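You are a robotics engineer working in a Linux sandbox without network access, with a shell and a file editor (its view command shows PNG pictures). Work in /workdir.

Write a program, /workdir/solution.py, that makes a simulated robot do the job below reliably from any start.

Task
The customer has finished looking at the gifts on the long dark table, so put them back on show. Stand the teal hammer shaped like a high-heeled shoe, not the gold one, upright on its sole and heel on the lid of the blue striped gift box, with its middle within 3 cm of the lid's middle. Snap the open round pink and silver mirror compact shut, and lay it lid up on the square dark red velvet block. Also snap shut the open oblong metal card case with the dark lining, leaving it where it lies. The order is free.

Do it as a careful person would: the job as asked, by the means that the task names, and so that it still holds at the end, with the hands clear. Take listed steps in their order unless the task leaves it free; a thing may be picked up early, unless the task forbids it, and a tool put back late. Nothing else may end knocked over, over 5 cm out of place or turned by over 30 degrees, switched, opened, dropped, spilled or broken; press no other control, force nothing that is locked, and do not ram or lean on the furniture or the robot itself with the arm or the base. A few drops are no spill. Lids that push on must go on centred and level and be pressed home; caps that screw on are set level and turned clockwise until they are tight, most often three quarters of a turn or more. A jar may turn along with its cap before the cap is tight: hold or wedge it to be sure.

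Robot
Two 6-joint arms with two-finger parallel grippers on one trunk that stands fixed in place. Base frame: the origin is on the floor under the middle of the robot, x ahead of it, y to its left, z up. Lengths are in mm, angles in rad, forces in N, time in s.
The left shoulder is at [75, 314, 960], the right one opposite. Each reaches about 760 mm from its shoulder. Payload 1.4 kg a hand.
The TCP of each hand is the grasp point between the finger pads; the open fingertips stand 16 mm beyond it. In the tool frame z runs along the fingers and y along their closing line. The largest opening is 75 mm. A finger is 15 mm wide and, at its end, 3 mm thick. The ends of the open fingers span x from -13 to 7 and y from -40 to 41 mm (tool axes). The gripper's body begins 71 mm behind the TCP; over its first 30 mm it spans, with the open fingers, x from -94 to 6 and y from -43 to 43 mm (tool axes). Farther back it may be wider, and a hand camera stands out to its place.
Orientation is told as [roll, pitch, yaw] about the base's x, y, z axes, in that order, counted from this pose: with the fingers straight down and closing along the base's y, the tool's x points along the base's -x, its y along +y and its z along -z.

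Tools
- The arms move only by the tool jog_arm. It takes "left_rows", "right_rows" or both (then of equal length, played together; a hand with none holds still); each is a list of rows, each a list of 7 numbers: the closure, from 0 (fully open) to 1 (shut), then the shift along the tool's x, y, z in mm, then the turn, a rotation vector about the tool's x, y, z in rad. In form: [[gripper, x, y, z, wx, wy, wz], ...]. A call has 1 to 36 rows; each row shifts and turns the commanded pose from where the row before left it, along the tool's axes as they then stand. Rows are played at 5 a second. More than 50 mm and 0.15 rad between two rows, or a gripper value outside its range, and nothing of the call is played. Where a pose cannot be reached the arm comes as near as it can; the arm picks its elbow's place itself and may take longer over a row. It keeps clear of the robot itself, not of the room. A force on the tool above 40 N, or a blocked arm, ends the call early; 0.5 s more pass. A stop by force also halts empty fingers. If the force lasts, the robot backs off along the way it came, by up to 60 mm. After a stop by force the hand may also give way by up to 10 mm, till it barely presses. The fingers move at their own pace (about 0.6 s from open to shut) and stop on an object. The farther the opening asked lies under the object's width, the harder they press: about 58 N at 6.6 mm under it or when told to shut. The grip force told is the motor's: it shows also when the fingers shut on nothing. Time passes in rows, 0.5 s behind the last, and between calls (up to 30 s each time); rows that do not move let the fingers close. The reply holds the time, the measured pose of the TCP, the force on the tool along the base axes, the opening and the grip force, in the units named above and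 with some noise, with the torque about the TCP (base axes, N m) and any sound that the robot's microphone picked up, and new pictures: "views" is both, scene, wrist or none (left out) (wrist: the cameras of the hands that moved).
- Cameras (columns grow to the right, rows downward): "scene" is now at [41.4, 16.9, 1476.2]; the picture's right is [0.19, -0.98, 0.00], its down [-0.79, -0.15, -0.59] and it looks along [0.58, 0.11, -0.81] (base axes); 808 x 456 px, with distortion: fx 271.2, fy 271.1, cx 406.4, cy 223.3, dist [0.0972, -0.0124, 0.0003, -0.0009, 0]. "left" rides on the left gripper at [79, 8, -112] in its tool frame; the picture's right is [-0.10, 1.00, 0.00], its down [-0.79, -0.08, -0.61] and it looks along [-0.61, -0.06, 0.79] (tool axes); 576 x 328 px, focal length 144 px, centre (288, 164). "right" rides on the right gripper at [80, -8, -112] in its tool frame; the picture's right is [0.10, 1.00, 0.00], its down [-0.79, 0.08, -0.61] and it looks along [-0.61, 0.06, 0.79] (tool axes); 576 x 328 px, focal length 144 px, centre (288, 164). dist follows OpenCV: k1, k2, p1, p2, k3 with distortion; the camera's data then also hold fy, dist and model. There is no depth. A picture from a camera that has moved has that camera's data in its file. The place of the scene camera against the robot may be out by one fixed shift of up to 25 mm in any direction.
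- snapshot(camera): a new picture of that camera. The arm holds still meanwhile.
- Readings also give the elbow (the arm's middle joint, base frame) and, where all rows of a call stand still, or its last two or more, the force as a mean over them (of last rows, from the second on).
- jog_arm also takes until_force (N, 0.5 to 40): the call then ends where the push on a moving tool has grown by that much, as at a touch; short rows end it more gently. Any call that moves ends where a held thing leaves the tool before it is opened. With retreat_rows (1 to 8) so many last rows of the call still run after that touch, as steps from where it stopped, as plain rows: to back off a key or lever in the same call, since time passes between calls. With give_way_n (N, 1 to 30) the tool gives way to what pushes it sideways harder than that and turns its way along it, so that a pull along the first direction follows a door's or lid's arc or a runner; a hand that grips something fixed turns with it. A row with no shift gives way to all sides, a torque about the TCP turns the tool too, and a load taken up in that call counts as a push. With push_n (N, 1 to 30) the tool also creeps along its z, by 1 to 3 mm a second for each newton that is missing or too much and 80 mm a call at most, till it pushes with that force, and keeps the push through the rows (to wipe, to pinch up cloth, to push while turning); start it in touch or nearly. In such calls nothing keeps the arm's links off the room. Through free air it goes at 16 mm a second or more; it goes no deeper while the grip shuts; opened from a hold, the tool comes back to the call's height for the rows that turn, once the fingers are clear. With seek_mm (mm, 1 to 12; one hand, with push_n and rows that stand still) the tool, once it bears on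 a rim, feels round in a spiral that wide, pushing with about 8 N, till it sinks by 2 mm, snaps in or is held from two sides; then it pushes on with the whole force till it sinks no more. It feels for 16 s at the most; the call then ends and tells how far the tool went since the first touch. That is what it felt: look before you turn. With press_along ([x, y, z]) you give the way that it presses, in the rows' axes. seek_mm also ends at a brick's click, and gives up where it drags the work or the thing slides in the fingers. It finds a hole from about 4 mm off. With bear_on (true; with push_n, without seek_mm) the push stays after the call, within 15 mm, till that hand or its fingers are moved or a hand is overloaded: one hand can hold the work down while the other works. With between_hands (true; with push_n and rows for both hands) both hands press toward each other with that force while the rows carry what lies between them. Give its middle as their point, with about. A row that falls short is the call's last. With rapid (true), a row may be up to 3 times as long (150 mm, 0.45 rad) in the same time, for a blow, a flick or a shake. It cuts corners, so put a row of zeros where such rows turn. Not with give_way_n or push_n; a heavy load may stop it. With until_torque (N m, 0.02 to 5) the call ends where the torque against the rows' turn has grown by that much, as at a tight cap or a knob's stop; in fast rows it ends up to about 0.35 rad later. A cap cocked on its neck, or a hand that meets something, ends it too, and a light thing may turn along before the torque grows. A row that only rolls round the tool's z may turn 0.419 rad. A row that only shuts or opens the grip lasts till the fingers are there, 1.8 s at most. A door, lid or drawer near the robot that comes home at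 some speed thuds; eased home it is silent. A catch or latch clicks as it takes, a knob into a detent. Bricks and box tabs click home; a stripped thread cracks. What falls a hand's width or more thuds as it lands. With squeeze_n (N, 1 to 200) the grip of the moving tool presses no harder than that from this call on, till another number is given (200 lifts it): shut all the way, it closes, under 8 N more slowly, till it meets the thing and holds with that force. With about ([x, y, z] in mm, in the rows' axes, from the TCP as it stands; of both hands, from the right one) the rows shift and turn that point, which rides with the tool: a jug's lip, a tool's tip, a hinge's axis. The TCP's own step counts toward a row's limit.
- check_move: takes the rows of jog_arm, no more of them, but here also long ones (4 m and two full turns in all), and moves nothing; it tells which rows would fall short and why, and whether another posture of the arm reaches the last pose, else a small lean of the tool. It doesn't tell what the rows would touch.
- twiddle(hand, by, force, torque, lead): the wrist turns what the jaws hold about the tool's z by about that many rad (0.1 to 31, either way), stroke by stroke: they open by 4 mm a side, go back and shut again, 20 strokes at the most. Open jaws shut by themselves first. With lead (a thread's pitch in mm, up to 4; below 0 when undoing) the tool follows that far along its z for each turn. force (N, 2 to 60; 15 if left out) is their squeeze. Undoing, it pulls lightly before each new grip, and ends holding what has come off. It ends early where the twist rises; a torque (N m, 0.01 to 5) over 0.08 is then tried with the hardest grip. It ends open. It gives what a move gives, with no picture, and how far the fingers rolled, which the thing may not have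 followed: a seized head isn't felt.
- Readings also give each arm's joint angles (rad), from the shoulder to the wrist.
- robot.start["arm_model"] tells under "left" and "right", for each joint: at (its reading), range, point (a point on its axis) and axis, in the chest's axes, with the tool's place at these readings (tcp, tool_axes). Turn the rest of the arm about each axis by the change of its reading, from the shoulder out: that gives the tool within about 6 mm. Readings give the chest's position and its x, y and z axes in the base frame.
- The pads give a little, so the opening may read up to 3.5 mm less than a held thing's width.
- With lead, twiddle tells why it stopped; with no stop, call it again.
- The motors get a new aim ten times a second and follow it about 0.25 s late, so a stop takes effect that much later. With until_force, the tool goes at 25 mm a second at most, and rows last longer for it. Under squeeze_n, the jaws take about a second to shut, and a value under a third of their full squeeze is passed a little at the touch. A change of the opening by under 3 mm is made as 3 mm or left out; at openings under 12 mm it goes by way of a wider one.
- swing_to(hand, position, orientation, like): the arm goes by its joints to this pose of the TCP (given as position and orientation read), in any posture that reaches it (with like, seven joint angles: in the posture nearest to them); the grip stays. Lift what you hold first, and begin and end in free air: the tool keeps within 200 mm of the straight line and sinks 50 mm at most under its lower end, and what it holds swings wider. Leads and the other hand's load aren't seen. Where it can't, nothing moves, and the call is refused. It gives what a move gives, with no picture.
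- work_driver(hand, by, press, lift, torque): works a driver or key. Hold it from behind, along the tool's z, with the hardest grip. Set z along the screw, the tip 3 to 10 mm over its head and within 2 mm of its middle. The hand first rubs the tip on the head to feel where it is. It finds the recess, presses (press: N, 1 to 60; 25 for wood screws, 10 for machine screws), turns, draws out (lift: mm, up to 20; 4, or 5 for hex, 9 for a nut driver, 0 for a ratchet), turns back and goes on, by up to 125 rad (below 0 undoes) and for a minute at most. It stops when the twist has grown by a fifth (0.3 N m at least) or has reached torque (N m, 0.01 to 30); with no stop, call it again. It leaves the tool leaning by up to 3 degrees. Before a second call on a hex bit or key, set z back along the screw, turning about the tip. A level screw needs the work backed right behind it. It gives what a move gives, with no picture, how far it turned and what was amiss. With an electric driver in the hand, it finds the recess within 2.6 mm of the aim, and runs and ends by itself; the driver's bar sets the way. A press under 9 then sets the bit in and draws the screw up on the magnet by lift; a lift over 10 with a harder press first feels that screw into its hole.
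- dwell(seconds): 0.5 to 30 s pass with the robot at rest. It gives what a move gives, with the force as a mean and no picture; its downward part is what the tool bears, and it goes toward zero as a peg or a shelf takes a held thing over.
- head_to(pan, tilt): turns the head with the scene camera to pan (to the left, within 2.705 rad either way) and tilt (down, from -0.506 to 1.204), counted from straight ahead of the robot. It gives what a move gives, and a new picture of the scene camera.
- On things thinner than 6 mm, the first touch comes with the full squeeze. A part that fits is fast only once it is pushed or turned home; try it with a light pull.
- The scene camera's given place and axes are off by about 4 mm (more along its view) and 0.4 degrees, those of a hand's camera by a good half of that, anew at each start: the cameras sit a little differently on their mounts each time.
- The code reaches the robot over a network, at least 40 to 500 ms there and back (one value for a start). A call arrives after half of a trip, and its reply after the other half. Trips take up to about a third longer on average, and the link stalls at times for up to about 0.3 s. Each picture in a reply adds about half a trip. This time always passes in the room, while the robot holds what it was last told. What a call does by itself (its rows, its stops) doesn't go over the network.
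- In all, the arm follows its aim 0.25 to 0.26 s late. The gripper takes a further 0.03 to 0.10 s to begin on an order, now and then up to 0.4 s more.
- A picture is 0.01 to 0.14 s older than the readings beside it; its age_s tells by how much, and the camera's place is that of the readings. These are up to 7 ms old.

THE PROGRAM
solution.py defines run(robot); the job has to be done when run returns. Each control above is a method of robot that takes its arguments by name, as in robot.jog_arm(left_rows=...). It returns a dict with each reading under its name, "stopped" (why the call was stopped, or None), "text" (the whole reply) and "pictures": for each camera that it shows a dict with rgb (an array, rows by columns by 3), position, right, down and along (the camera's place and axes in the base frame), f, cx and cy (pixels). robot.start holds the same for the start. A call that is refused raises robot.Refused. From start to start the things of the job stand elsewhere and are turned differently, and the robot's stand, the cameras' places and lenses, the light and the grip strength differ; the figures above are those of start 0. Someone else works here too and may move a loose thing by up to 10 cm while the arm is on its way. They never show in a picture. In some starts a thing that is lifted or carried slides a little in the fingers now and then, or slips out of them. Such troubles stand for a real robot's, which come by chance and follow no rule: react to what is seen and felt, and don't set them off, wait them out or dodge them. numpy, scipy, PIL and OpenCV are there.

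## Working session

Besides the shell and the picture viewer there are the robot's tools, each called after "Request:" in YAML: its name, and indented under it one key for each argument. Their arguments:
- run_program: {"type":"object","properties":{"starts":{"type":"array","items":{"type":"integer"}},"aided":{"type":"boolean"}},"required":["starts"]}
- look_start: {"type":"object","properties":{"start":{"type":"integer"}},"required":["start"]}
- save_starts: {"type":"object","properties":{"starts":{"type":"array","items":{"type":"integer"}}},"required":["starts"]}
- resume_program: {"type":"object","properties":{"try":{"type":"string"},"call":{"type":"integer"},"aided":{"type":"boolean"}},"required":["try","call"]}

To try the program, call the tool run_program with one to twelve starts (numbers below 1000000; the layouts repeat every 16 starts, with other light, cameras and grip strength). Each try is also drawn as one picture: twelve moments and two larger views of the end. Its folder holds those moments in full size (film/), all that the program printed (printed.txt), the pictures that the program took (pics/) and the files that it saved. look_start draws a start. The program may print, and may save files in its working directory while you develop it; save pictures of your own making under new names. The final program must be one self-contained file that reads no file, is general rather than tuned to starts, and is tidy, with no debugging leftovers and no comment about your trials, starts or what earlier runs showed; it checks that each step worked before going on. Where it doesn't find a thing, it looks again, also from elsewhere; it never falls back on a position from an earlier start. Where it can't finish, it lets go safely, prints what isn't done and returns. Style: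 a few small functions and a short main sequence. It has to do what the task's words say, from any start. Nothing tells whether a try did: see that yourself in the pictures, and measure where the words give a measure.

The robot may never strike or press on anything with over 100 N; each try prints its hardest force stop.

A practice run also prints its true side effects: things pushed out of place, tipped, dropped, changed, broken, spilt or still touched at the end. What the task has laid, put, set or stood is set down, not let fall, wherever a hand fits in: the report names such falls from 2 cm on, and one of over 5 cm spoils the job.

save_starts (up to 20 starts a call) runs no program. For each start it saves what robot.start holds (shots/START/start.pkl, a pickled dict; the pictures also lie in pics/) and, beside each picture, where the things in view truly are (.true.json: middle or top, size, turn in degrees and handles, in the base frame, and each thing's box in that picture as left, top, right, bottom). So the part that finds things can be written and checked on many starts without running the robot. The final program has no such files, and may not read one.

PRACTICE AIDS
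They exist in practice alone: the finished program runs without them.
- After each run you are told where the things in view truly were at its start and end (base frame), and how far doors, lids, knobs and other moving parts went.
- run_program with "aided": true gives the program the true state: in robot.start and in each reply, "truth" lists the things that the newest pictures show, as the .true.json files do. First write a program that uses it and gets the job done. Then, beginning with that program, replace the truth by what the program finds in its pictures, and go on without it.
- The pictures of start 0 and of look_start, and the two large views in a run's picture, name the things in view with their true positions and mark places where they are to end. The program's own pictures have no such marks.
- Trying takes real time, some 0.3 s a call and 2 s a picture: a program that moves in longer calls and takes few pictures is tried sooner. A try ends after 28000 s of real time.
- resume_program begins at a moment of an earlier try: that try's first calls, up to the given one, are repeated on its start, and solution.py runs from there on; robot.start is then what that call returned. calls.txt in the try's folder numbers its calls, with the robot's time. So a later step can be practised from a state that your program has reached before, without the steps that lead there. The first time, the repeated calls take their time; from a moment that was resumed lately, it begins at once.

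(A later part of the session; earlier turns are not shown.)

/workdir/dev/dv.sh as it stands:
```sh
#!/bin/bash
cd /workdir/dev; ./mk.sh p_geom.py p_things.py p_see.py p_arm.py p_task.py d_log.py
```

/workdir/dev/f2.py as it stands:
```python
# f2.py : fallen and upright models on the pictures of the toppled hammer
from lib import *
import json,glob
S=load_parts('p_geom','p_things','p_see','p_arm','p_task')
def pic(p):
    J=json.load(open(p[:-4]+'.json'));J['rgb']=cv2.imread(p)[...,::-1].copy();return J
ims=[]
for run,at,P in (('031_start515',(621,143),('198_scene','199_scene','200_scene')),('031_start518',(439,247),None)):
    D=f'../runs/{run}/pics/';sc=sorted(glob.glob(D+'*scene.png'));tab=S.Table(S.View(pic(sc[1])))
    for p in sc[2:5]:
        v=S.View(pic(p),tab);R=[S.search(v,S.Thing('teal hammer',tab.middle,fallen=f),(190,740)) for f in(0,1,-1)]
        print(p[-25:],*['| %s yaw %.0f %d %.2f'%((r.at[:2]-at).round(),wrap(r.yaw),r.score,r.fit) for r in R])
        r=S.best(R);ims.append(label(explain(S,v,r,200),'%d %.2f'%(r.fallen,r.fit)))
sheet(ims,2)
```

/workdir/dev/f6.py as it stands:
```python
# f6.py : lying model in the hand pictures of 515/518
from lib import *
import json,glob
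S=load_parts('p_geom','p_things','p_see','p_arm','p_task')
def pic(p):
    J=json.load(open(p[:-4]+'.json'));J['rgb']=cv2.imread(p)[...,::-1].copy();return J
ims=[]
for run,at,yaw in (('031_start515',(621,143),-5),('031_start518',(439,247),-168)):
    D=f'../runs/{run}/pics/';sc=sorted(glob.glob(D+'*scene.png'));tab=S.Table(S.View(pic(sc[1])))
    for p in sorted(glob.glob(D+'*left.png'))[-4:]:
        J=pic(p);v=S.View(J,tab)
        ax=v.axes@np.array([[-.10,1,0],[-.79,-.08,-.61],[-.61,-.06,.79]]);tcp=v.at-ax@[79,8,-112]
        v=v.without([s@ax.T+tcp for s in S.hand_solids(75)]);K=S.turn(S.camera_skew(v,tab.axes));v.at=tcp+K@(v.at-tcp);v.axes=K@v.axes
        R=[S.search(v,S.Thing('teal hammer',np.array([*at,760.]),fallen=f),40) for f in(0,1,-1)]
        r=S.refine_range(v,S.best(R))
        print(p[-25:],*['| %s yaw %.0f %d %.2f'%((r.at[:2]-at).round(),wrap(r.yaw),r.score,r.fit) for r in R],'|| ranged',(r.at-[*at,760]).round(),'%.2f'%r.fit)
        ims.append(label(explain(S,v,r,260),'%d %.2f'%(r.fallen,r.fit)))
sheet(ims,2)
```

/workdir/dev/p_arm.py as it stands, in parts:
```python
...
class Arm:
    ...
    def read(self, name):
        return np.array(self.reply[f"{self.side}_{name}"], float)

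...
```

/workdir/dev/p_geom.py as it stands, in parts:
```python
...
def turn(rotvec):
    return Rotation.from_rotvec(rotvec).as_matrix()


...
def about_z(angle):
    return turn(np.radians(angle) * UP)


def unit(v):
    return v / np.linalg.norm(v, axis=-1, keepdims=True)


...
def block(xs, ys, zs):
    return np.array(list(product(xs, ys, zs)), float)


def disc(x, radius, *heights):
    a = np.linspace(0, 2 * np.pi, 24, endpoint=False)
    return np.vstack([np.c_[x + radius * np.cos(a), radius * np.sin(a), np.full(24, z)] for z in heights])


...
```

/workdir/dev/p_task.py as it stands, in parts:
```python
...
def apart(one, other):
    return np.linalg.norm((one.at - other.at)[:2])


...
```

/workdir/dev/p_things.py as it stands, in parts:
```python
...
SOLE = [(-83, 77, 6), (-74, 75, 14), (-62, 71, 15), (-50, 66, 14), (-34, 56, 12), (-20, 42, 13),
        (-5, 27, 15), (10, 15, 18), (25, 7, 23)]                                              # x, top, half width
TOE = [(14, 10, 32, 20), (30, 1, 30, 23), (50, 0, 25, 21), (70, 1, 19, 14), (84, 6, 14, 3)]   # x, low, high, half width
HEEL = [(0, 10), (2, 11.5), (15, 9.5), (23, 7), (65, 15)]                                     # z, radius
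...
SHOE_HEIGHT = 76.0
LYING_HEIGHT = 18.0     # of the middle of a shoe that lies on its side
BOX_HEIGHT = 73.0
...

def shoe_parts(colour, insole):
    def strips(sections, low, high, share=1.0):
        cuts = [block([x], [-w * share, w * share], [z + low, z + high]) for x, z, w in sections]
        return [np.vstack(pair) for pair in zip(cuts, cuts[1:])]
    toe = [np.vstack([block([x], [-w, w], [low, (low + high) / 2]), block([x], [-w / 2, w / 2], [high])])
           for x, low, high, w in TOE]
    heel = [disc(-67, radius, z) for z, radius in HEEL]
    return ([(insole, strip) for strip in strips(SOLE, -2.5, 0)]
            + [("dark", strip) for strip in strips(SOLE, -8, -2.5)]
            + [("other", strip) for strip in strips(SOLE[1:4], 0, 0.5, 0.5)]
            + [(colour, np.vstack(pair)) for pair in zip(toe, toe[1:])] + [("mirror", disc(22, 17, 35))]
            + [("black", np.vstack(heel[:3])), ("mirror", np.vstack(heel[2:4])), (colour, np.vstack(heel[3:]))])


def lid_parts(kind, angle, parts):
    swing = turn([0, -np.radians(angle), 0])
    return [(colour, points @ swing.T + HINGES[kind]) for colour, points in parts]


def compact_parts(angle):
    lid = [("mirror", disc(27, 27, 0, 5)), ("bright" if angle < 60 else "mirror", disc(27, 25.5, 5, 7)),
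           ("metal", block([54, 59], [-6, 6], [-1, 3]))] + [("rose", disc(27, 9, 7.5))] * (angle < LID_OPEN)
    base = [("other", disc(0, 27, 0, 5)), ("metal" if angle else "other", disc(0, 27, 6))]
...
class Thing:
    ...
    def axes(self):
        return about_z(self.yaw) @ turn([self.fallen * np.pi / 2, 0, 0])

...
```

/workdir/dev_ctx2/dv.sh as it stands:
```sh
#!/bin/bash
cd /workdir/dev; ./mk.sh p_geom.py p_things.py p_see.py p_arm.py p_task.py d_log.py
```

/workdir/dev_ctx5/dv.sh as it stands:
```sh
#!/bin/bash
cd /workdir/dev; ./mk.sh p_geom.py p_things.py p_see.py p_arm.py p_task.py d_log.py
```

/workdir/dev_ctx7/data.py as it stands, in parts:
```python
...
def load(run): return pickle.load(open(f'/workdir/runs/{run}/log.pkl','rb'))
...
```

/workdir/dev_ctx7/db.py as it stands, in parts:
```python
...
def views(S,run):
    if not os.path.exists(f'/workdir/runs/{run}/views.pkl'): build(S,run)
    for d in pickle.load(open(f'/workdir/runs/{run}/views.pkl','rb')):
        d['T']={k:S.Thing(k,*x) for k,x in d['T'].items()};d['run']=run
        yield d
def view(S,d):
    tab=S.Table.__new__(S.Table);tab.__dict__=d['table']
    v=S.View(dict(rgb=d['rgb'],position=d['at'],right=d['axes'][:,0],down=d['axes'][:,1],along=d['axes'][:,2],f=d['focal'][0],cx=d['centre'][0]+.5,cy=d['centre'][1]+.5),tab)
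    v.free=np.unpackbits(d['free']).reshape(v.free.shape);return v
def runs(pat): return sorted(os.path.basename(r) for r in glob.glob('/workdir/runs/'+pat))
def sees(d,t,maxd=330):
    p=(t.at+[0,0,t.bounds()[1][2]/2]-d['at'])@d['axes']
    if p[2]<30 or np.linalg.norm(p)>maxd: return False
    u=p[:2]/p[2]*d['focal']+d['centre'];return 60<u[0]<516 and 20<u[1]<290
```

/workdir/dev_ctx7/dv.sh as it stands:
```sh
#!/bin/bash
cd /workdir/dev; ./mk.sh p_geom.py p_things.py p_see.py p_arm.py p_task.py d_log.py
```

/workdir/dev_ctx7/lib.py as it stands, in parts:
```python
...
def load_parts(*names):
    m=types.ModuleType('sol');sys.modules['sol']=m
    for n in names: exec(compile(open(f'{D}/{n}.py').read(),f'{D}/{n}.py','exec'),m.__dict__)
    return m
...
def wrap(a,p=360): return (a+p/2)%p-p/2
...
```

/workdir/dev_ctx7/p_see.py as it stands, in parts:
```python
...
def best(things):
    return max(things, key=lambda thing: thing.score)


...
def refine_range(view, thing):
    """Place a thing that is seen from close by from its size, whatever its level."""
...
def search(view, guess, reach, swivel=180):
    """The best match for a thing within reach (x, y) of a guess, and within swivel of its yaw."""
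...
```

View /workdir/v/a.png

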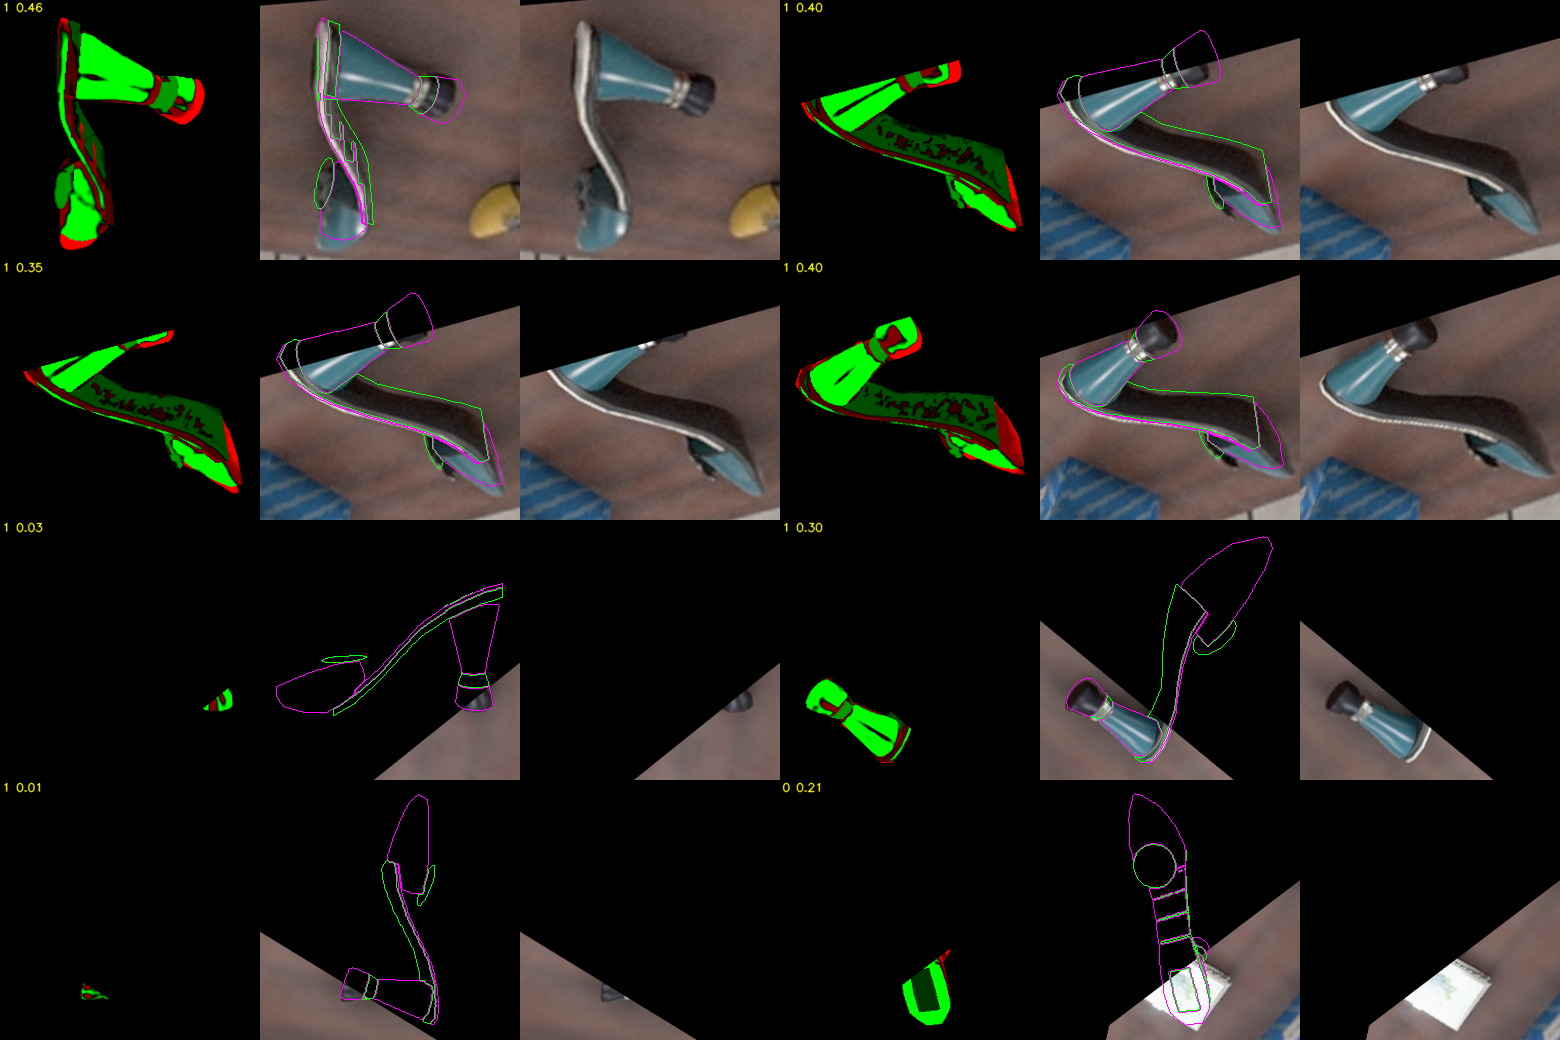

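```bash
cd /workdir/dev && cp p_things.py p_things.v1 && python3 - <<'E'
s=open('p_things.py').read()
a=s.index('def shoe_parts');b=s.index('def lid_parts')
s=s[:a]+'''def strips(sections, low, high, share=1.0):
    """A layer of a bent plate, from low to high over its upper face."""
    xs, zs, widths = np.array(sections, float).T
    normals = unit(np.c_[-np.gradient(zs, xs), 0 * xs, np.ones_like(xs)])
    cuts = [np.vstack([block([x], [-w * share, w * share], [z]) + height * normal for height in (low, high)])
            for x, z, w, normal in zip(xs, zs, widths, normals)]
    return [np.vstack(pair) for pair in zip(cuts, cuts[1:])]


def shoe_parts(colour, insole):
    toe = [np.vstack([block([x], [-w, w], [low, (low + high) / 2]), block([x], [-w / 2, w / 2], [high])])
           for x, low, high, w in TOE]
    heel = [disc(-67, radius, z) for z, radius in HEEL]
    return ([(insole, strip) for strip in strips(SOLE[:-3], -3, 0)]
            + [("dark", strip) for strip in strips(SOLE, -6.5, -3)]
            + [("other", strip) for strip in strips(SOLE[1:4], 0, 0.5, 0.5)]
            + [(colour, np.vstack(pair)) for pair in zip(toe, toe[1:])] + [("mirror", disc(22, 17, 35))]
            + [("black", np.vstack(heel[:3])), ("mirror", np.vstack(heel[2:4])), (colour, np.vstack(heel[3:]))])


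'''+s[b:]
s=s.replace('''        (-5, 27, 15), (10, 15, 18), (25, 7, 23)]                                              # x, top, half width''','''        (-5, 27, 15), (10, 15, 18), (25, 8, 23), (50, 6, 21), (70, 7, 14), (82, 10, 4)]      # x, top, half width''')
s=s.replace("TOE = [(14, 10, 32, 20), (30, 1, 30, 23), (50, 0, 25, 21), (70, 1, 19, 14), (84, 6, 14, 3)]","TOE = [(14, 12, 32, 20), (30, 5, 30, 23), (50, 3, 25, 21), (70, 4, 19, 14), (84, 7, 14, 3)]")
s=s.replace("LYING_HEIGHT = 18.0     # of the middle of a shoe that lies on its side","LYING_HEIGHT = 21.0     # of the middle of a shoe that lies on its side, propped on its broad ball")
s=s.replace("        return about_z(self.yaw) @ turn([self.fallen * np.pi / 2, 0, 0])","        return Rotation.from_euler(\"xyz\", [87 * self.fallen, -6.5 * abs(self.fallen), self.yaw], degrees=True).as_matrix()")
open('p_things.py','w').write(s)
E
python3 f6.py; cp ../v/a.png ../v/b.png; python3 f2.py; cat b3.py b1.py
```

```text
tart515/pics/181_left.png | [74. 35.] yaw 21 913 0.24 | [-0. -1.] yaw -4 3478 0.59 | [-3. 22.] yaw 27 526 0.09 || ranged [ 1. -1.  0.] 0.59
tart515/pics/184_left.png | [-84.   6.] yaw -38 -12 -0.00 | [-1.  2.] yaw -4 2816 0.55 | [-75.  62.] yaw -65 506 0.11 || ranged [ 2. -0. -3.] 0.58
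tart515/pics/188_left.png | [-84.  11.] yaw -51 -156 -0.03 | [-2.  2.] yaw -4 2291 0.45 | [-77.  65.] yaw -63 404 0.09 || ranged [ 2. -2. -5.] 0.49
tart515/pics/191_left.png | [-81.  14.] yaw -58 -171 -0.04 | [-2.  3.] yaw -4 3447 0.59 | [-75.  63.] yaw -63 417 0.09 || ranged [-0.  0. -3.] 0.60
tart518/pics/202_left.png | [-20. -33.] yaw 6 0 0.00 | [ 5. -2.] yaw -168 108 0.02 | [17. 28.] yaw 120 58 0.01 || ranged [ 7.  2. -4.] 0.02
tart518/pics/206_left.png | [13. 35.] yaw -6 549 0.08 | [4. 1.] yaw -169 1497 0.35 | [ 16. -29.] yaw 72 370 0.08 || ranged [ 2. -1.  3.] 0.34
tart518/pics/210_left.png | [-23.  39.] yaw -180 0 0.00 | [ 9. 14.] yaw -180 43 0.01 | [-4. 42.] yaw -180 0 0.00 || ranged [ 9. 15.  0.] 0.01
tart518/pics/216_left.png | [-14. -79.] yaw 138 1229 0.19 | [ 9. 15.] yaw -180 14 0.00 | [-12. -17.] yaw 24 6 0.00 || ranged [-12. -84.   1.] 0.20
art515/pics/198_scene.png | [ -30. -651.] yaw 120 2070 0.26 | [ 5. -2.] yaw -4 2927 0.52 | [  -2. -672.] yaw 75 1793 0.20
art515/pics/199_scene.png | [-163. -220.] yaw -6 868 0.15 | [-2. -5.] yaw -4 3015 0.54 | [-5. 18.] yaw 26 1145 0.20
art515/pics/200_scene.png | [-147. -222.] yaw 2 855 0.15 | [13. -2.] yaw -4 3260 0.57 | [10. 20.] yaw 26 1063 0.19
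art518/pics/223_scene.png | [  92. -720.] yaw -180 565 0.06 | [16. 16.] yaw -167 3243 0.57 | [244. 456.] yaw -180 400 0.05
art518/pics/224_scene.png | [  16. -141.] yaw -1 202 0.04 | [14. 17.] yaw -167 3026 0.52 | [ 237. -736.] yaw 15 833 0.15
art518/pics/225_scene.png | [  94. -722.] yaw -180 664 0.07 | [19. 13.] yaw -167 3499 0.63 | [-30. 349.] yaw 30 768 0.17
# b3.py pattern... : hand views, old against new matching, from near the truth
import db;from lib import *
from multiprocessing import Pool
O=load_parts('p_geom','p_things','p_see_old','p_arm','p_task');S=load_parts('p_geom','p_things','p_see','p_arm','p_task')
def one(run):
    N={n[0]:n for n in pickle.load(open(f'../runs/{run}/notes.pkl','rb'))};out=[]
    for d in db.views(S,run):
        if d['i'] not in N: continue
        kind=S.SOUGHT[N[d['i']][2]];t=d['T'].get(kind)
        if t is None or not db.sees(d,t): continue
        row=[]
        for M in(O,S):
            f=M.search(db.view(M,d),M.Thing(kind,t.at+[5,-5,0],t.yaw+5,t.lid),30);row+=[f.fit,S.apart(f,t),abs(wrap(f.yaw-t.yaw,S.SYMMETRY.get(kind,360)))]
        out.append((f"{kind} {t.lid>0} {t.at[2]>770}",run,d['i'],row))
    return out
if __name__=='__main__':
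    with Pool(2) as p: R=sum(p.map(one,[r for p in sys.argv[1:] for r in db.runs(p)],1),[])
    for k in sorted({r[0] for r in R}):
        Q=[r for r in R if r[0]==k];A=np.array([r[3] for r in Q]);j=(A[:,3]-A[:,0]).argmin()
        print(k,len(Q),'fit min/med old %.2f %.2f new %.2f %.2f'%(A[:,0].min(),np.median(A[:,0]),A[:,3].min(),np.median(A[:,3])),'err max %.0f %.0f'%(A[:,1].max(),A[:,4].max()),'worst drop',Q[j][1],Q[j][2],A[j].round(2)[[0,3]])
# b1.py c|h [step] : perched matches on true cases and on empty goals
import db;from lib import *
from multiprocessing import Pool
S=load_parts('p_geom','p_things','p_see','p_arm','p_task')
B=[e for e in pickle.load(open('bench.pkl','rb')) if (e['name']=='compact')==(sys.argv[1]=='c')]
step=int(sys.argv[2]) if len(sys.argv)>2 else 1
B=[e for e in B if e['pos']]+[e for e in B if not e['pos']][::step]
class A:
    def look(s,t): return s.v
    def gauge_height(s,v,t): return t
def one(i):
    e=B[i];rng=np.random.default_rng(i);T={k:S.Thing(k,*x) for k,x in e['T'].items()}
    arm=A();arm.v=db.view(S,e);arm.v.at=arm.v.at+rng.normal(0,2,3)
    shop=S.Shop.__new__(S.Shop);shop.table=arm.v.table;shop.pressed={}
    shop.things={n:S.replace(T[k],close=True) for n,k in S.SOUGHT.items() if k in T}
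    name='compact' if e['name']=='compact' else 'hammer';t=T[e['name']];shop.spot_neighbours=lambda *a:0
    if e['pos']:
        shop.things[name]=S.replace(t,at=t.at+np.r_[rng.normal(0,6,2),0],yaw=t.yaw+rng.normal(0,8),lid=0.)
        shop.things[name].at[2]=S.perch(name,shop.things)[0].at[2]
        f=shop.spot(arm,name)
    else:
        f=S.search(shop.look(arm,name),S.perch(name,shop.things)[0],70)
        if not S.borne(name,f,shop.things): f.fit=0
    return f.fit,np.linalg.norm(f.at-t.at),wrap(f.yaw-t.yaw),f.__dict__,arm.v.at
if __name__=='__main__':
    with Pool(2) as p: R=p.map(one,range(len(B)),2)
    pos=np.array([e['pos'] for e in B]);F=np.array([r[:3] for r in R])
    print('pos',pos.sum(),'fit pct',np.percentile(F[pos,0],[0,3,10,50]).round(2),'err pct',np.percentile(F[pos,1],[50,90,97,100]).round(0),'bad',((F[pos,1]>15)|(F[pos,0]<.3)).sum())
    print('neg',(~pos).sum(),'fit pct',np.percentile(F[~pos,0],[50,90,97,100]).round(2),'>.3:',(F[~pos,0]>.3).sum(),'>.2:',(F[~pos,0]>.2).sum())
    bad=np.where(pos,F[:,0]-(F[:,1]>15),9).argsort()[:10].tolist()+np.where(~pos,-F[:,0],9).argsort()[:10].tolist();ims=[]
    for i in bad:
        v=db.view(S,B[i]);v.at=R[i][4];f=S.Thing(**R[i][3])
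        ims.append(label(picture(S,v,[f],f.middle,80 if sys.argv[1]=='c' else 140,200),f"{B[i]['run'][:3]}_{B[i]['run'][9:]} {B[i]['i']} {'POS' if pos[i] else 'neg'}\nfit {F[i,0]:.2f} err {F[i,1]:.0f}"))
    sheet(ims,5)
```

View /workdir/v/a.png

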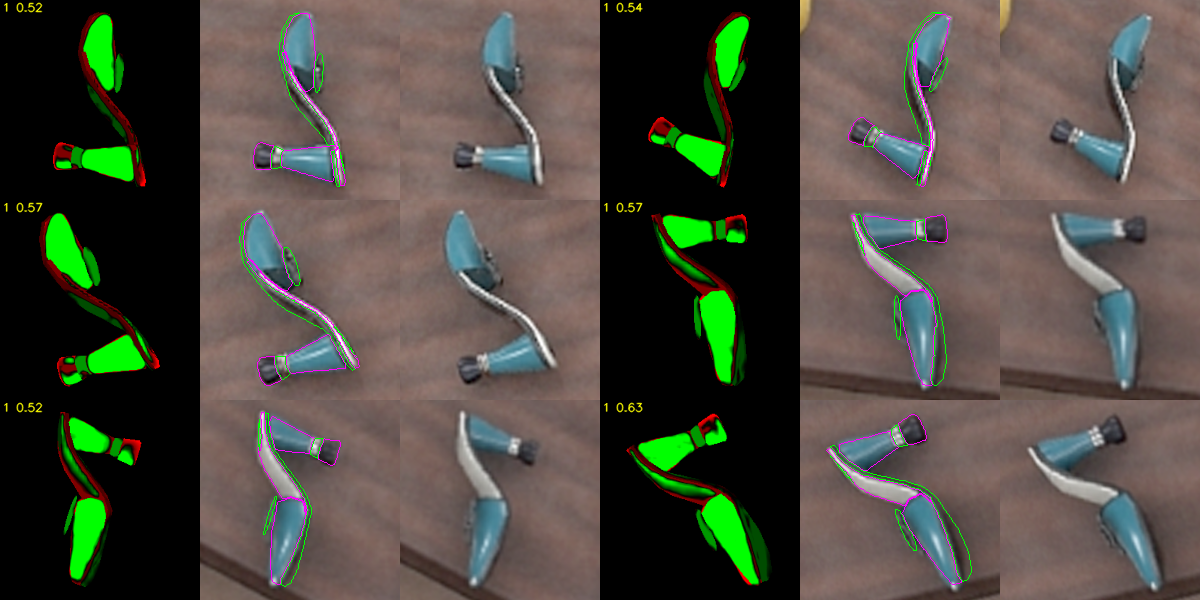

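```bash
cd /workdir/dev && cp p_things.v1 p_things_old.py && cat db.py && cat > b5.py <<'E'
# b5.py pattern... : hand views of the upright hammer, old against new model, and the fallen rivals
import db;from lib import *
from multiprocessing import Pool
O=load_parts('p_geom','p_things_old','p_see','p_arm','p_task');S=load_parts('p_geom','p_things','p_see','p_arm','p_task')
def one(run):
    N={n[0]:n for n in pickle.load(open(f'../runs/{run}/notes.pkl','rb'))};out=[]
    for d in db.views(S,run):
        if d['i'] not in N or N[d['i']][2]!='hammer': continue
        kind='teal hammer';t=d['T'].get(kind)
        if t is None or not db.sees(d,t): continue
        row=[]
        for M in(O,S):
            v=db.view(M,d);f=M.search(v,M.Thing(kind,t.at+[5,-5,0],t.yaw+5,t.lid),30,30);g=M.refine_range(v,f);row+=[f.fit,S.apart(f,t),abs(wrap(f.yaw-t.yaw)),g.at[2]-t.at[2]]
        r=S.best(S.search(v,S.Thing(kind,t.at+[5,-5,0],fallen=k),30) for k in(1,-1))
        out.append((f"{kind} {t.at[2]>770}",run,d['i'],row+[r.score/f.score,r.fit]))
    return out
if __name__=='__main__':
    with Pool(2) as p: R=sum(p.map(one,[r for p in sys.argv[1:] for r in db.runs(p)],1),[])
    for k in sorted({r[0] for r in R}):
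        Q=[r for r in R if r[0]==k];A=np.array([r[3] for r in Q]);print(k,len(Q))
        for n,c in zip('fit err yaw dz newfit err yaw dz fallen/up fallenfit'.split(),A.T): print('  ',n,np.percentile(c,[0,10,50,90,100]).round(2))
        print('   dz change',np.percentile(A[:,7]-A[:,3],[0,10,50,90,100]).round(1), 'worst',Q[A[:,8].argmax()][1:3])
E
ls ../runs | sed 's/_.*//' | sort | uniq -c | tr '\n' ' '; time python3 b5.py '030*' '029*' '028*' '027*'
```

```text
# cache of hand views with truth:  db.build(runs), db.views(S, run)
from lib import *
import glob
def build(S,run):
    out=[]
    for i,arm,v,T in replay(S,run):
        out.append(dict(i=i,side=arm.side,at=v.at,axes=v.axes,focal=v.focal,centre=v.centre,rgb=v.rgb,free=np.packbits(v.free),table=v.table.__dict__,
                        T={k:(t.at,t.yaw,t.lid) for k,t in T.items()},width=arm.read('width'),tcp=arm.position,tool=arm.axes))
    pickle.dump(out,open(f'/workdir/runs/{run}/views.pkl','wb'))
def views(S,run):
    if not os.path.exists(f'/workdir/runs/{run}/views.pkl'): build(S,run)
    for d in pickle.load(open(f'/workdir/runs/{run}/views.pkl','rb')):
        d['T']={k:S.Thing(k,*x) for k,x in d['T'].items()};d['run']=run
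        yield d
def view(S,d):
    tab=S.Table.__new__(S.Table);tab.__dict__=d['table']
    v=S.View(dict(rgb=d['rgb'],position=d['at'],right=d['axes'][:,0],down=d['axes'][:,1],along=d['axes'][:,2],f=d['focal'][0],cx=d['centre'][0]+.5,cy=d['centre'][1]+.5),tab)
    v.free=np.unpackbits(d['free']).reshape(v.free.shape);return v
def runs(pat): return sorted(os.path.basename(r) for r in glob.glob('/workdir/runs/'+pat))
def sees(d,t,maxd=330):
    p=(t.at+[0,0,t.bounds()[1][2]/2]-d['at'])@d['axes']
    if p[2]<30 or np.linalg.norm(p)>maxd: return False
    u=p[:2]/p[2]*d['focal']+d['centre'];return 60<u[0]<516 and 20<u[1]<290
      1 002       1 003       1 004       8 005       1 006       1 007       6 008       4 009       6 010       7 011      10 012       2 013       1 014      10 015      12 016      12 017      12 018      12 019       2 020       1 021       1 022       1 023       8 024       6 029      10 030      12 031       1 032 teal hammer False 17
   fit [0.62 0.68 0.73 0.74 0.75]
   err [1.02 2.21 4.19 9.28 9.66]
   yaw [0.   0.15 0.5  0.5  1.75]
   dz [-8.49 -3.35 -1.28  4.92  5.83]
   newfit [0.6  0.65 0.71 0.73 0.74]
   err [1.02 1.61 4.69 9.15 9.48]
   yaw [0.25 0.25 0.25 0.6  1.75]
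   dz [-7.52 -4.92 -1.72  2.47  3.83]
   fallen/up [-0.51 -0.45 -0.26  0.07  0.13]
   fallenfit [-0.35 -0.33 -0.17  0.06  0.1 ]
   dz change [-2.8 -2.4 -1.3  0.7  1.2] worst ('030_start432', 158)
teal hammer True 13
   fit [0.43 0.46 0.52 0.63 0.69]
   err [ 3.68  3.87  4.92 18.87 19.43]
   yaw [0.5  0.55 1.5  3.15 3.5 ]
   dz [-9.77 -5.75 -1.49  9.92 10.92]
   newfit [0.41 0.44 0.51 0.62 0.67]
   err [ 2.66  3.87  5.85 19.26 19.62]
   yaw [0.5  1.   2.5  3.25 3.25]
   dz [-10.21  -6.1   -1.89   9.91  11.4 ]
   fallen/up [-0.04  0.03  0.32  0.35  0.39]
   fallenfit [-0.02  0.01  0.15  0.22  0.25]
   dz change [-2.1 -1.8 -0.   1.   1.3] worst ('029_start219', 246)
real	1m50.324s
user	3m24.076s
sys	0m1.144s
```

```bash
cd /workdir/runs && ls 032*; cat 032*/solution.py; cat 032*/printed.txt | cut -c1-1500; cd ../dev; ./dv.sh
```

```text
calls.txt
film
film.png
pics
printed.txt
solution.py
start.pkl
import pickle
def run(robot):
    pickle.dump(robot.start, open('start.pkl', 'wb'))
    o = robot.head_to(pan=0.1, tilt=0.95)
    for t in o['truth']:
        if 'hammer' in t['name']: print(t)
{'name': 'shoe hammer', 'centre': [621.0, 143.0, 782.0], 'size': [168.0, 47.0, 76.0], 'yaw': -5.0, 'tilt': 86, 'foot_top_z': [746.0, 818.0]}
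1236 ../solution.py
```

Request:
resume_program:
  try: "031_start515"
  call: 151
  aided: true

```text
start 515: the program ran to its end; ended at 1432 s after 344 calls; force stops 0; side effects: none; picture: runs/033_start515/film.png
truly, at the start (base frame, mm): shoe hammer middle [686.0, 121.0, 798.0], turned 0.0 degrees; stock box lid middle [640.0, -66.0, 823.0], turned -90.0 degrees; pink mirror compact lid middle [546.0, -389.0, 793.0], turned to 100.1 degrees (shut 0.0, open 115.0); mirror compact middle [513.0, -378.0, 763.0], turned -107.0 degrees; velvet plinth middle [714.0, -361.0, 775.0], turned 146.0 degrees; teal card case lid middle [480.0, -23.0, 803.0], turned to 100.0 degrees (shut 0.0, open 115.0); shoe hammer middle [605.0, 304.0, 798.0], turned 0.0 degrees; card case middle [480.0, -66.0, 765.0], turned -90.0 degrees
truly, at the end (base frame, mm): shoe hammer middle [647.0, -70.0, 871.0], turned 60.0 degrees; stock box lid middle [640.0, -66.0, 823.0], turned -90.0 degrees; pink mirror compact lid middle [724.0, -363.0, 800.0], turned to -0.0 degrees (shut 0.0, open 115.0); mirror compact middle [724.0, -363.0, 793.0], turned -109.0 degrees; velvet plinth middle [714.0, -361.0, 775.0], turned 146.0 degrees; teal card case lid middle [482.0, -67.0, 773.0], turned to -0.0 degrees (shut 0.0, open 115.0)
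truly, parts that move: pink mirror compact lid turns from 0 (shut) to 115 (open) degrees: 100.1 at the start, -0 to 100.1 on the way, -0 at the end; teal card case lid turns from 0 (shut) to 115 (open) degrees: 100 at the start, -0 to 100 on the way, -0 at the end; velvet corner turns from 0 (shut) to 26 (open) degrees: 14 at the start, 13.9 to 14 on the way, 13.9 at the end; brass tack slides from 0 (shut) to 9 (open) mm: 0 at the start, 0 to 0 on the way, 0 at the end
```

```bash
cd /workdir/runs/033_start515 && awk '/hammer|TROUBLE|Setback|touch|picked|plan|MISS|!/' trace.txt | cut -c1-170 | tail -90
```

```text
3 survey teal hammer (625 140 760) yaw -4 lid 0 fit 0.53 shown 1.00
3 survey gold hammer (612 298 760) yaw -1 lid 0 fit 0.49 shown 1.00
7 plan [472.  -4. 838.] h29 t24
28 touch 2.2 [3.8 1.5 2.7] w 0.0
28 TROUBLE the catch doesn't click
28 Setback with the case: the catch doesn't click.
33 plan [475.  -7. 838.] h28 t24
56 touch 0.4 [1.1 0.5 1. ] w 0.0
56 TROUBLE the catch doesn't click
56 Setback with the case: the catch doesn't click.
64 plan [ 640. -354.  849.] h-6 t48
84 touch 2.4 [ 2.5 -0.7  2.9] w 0.0
84 TROUBLE the catch doesn't click
84 Setback with the compact: the catch doesn't click.
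89 plan [ 644. -382.  849.] h-6 t48
110 touch 1.9 [2.9 0.5 2.5] w 0.0
110 TROUBLE the catch doesn't click
110 Setback with the compact: the catch doesn't click.
134 TROUBLE the block can't be made out
134 Setback with the compact: the block can't be made out.
139 survey teal hammer (625 140 760) yaw -4 lid 0 fit 0.53 shown 1.00
139 survey gold hammer (612 298 760) yaw -1 lid 0 fit 0.49 shown 1.00
151 TROUBLE the block can't be made out
151 Setback with the compact: the block can't be made out.
156 survey teal hammer (625 140 760) yaw -4 lid 0 fit 0.53 shown 1.00
156 survey gold hammer (612 298 760) yaw -1 lid 0 fit 0.49 shown 1.00
168 TROUBLE the block can't be made out
168 Setback with the compact: the block can't be made out.
173 survey teal hammer (625 140 760) yaw -4 lid 0 fit 0.53 shown 1.00
173 survey gold hammer (612 298 760) yaw -1 lid 0 fit 0.49 shown 1.00
185 TROUBLE the block can't be made out
185 Setback with the compact: the block can't be made out.
190 survey teal hammer (625 140 760) yaw -4 lid 0 fit 0.53 shown 1.00
190 survey gold hammer (612 298 760) yaw -1 lid 0 fit 0.49 shown 1.00
203 TROUBLE the block can't be made out
203 Setback with the compact: the block can't be made out.
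207 survey teal hammer (625 140 760) yaw -4 lid 0 fit 0.53 shown 1.00
207 survey gold hammer (612 298 760) yaw -1 lid 0 fit 0.49 shown 1.00
220 TROUBLE the block can't be made out
220 Setback with the compact: the block can't be made out.
223 survey teal hammer (625 140 760) yaw -4 lid 0 fit 0.53 shown 1.00
223 survey gold hammer (612 298 760) yaw -1 lid 0 fit 0.49 shown 1.00
235 TROUBLE the block can't be made out
235 Setback with the compact: the block can't be made out.
238 survey teal hammer (625 140 760) yaw -4 lid 0 fit 0.53 shown 1.00
238 survey gold hammer (612 298 760) yaw -1 lid 0 fit 0.49 shown 1.00
250 TROUBLE the block can't be made out
250 Setback with the compact: the block can't be made out.
255 survey teal hammer (625 140 760) yaw -4 lid 0 fit 0.53 shown 1.00
255 survey gold hammer (612 298 760) yaw -1 lid 0 fit 0.49 shown 1.00
268 TROUBLE the block can't be made out
268 Setback with the compact: the block can't be made out.
272 survey teal hammer (625 140 760) yaw -4 lid 0 fit 0.53 shown 1.00
272 survey gold hammer (612 298 760) yaw -1 lid 0 fit 0.49 shown 1.00
284 TROUBLE the block can't be made out
284 Setback with the compact: the block can't be made out.
293 spot hammer teal hammer (622 143 760) yaw -4 lid 0 fit 0.61 shown 1.00 rise 3.0
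293 plan [607. 149. 776.] h-139 t-35 [638. -82. 867.] h-45 t34
298 check hammer [-4.8  0.1 -0.6]
301 check hammer [-2.4  3.2 -0.2]
309 touch 20.0 [ 4.  -0.7 21.7] w 45.8
311 picked 7.7
315 plan [581. 151. 800.] h-139 t-35
317 MISS left [5.7 1.1 6.3]
327 touch -0.3 [ 1.5 -1.4  0.1] w 6.2
341 spot hammer teal hammer (641 -79 833) yaw 57 lid 0 fit 0.41 shown 1.00 rise -1.7
```

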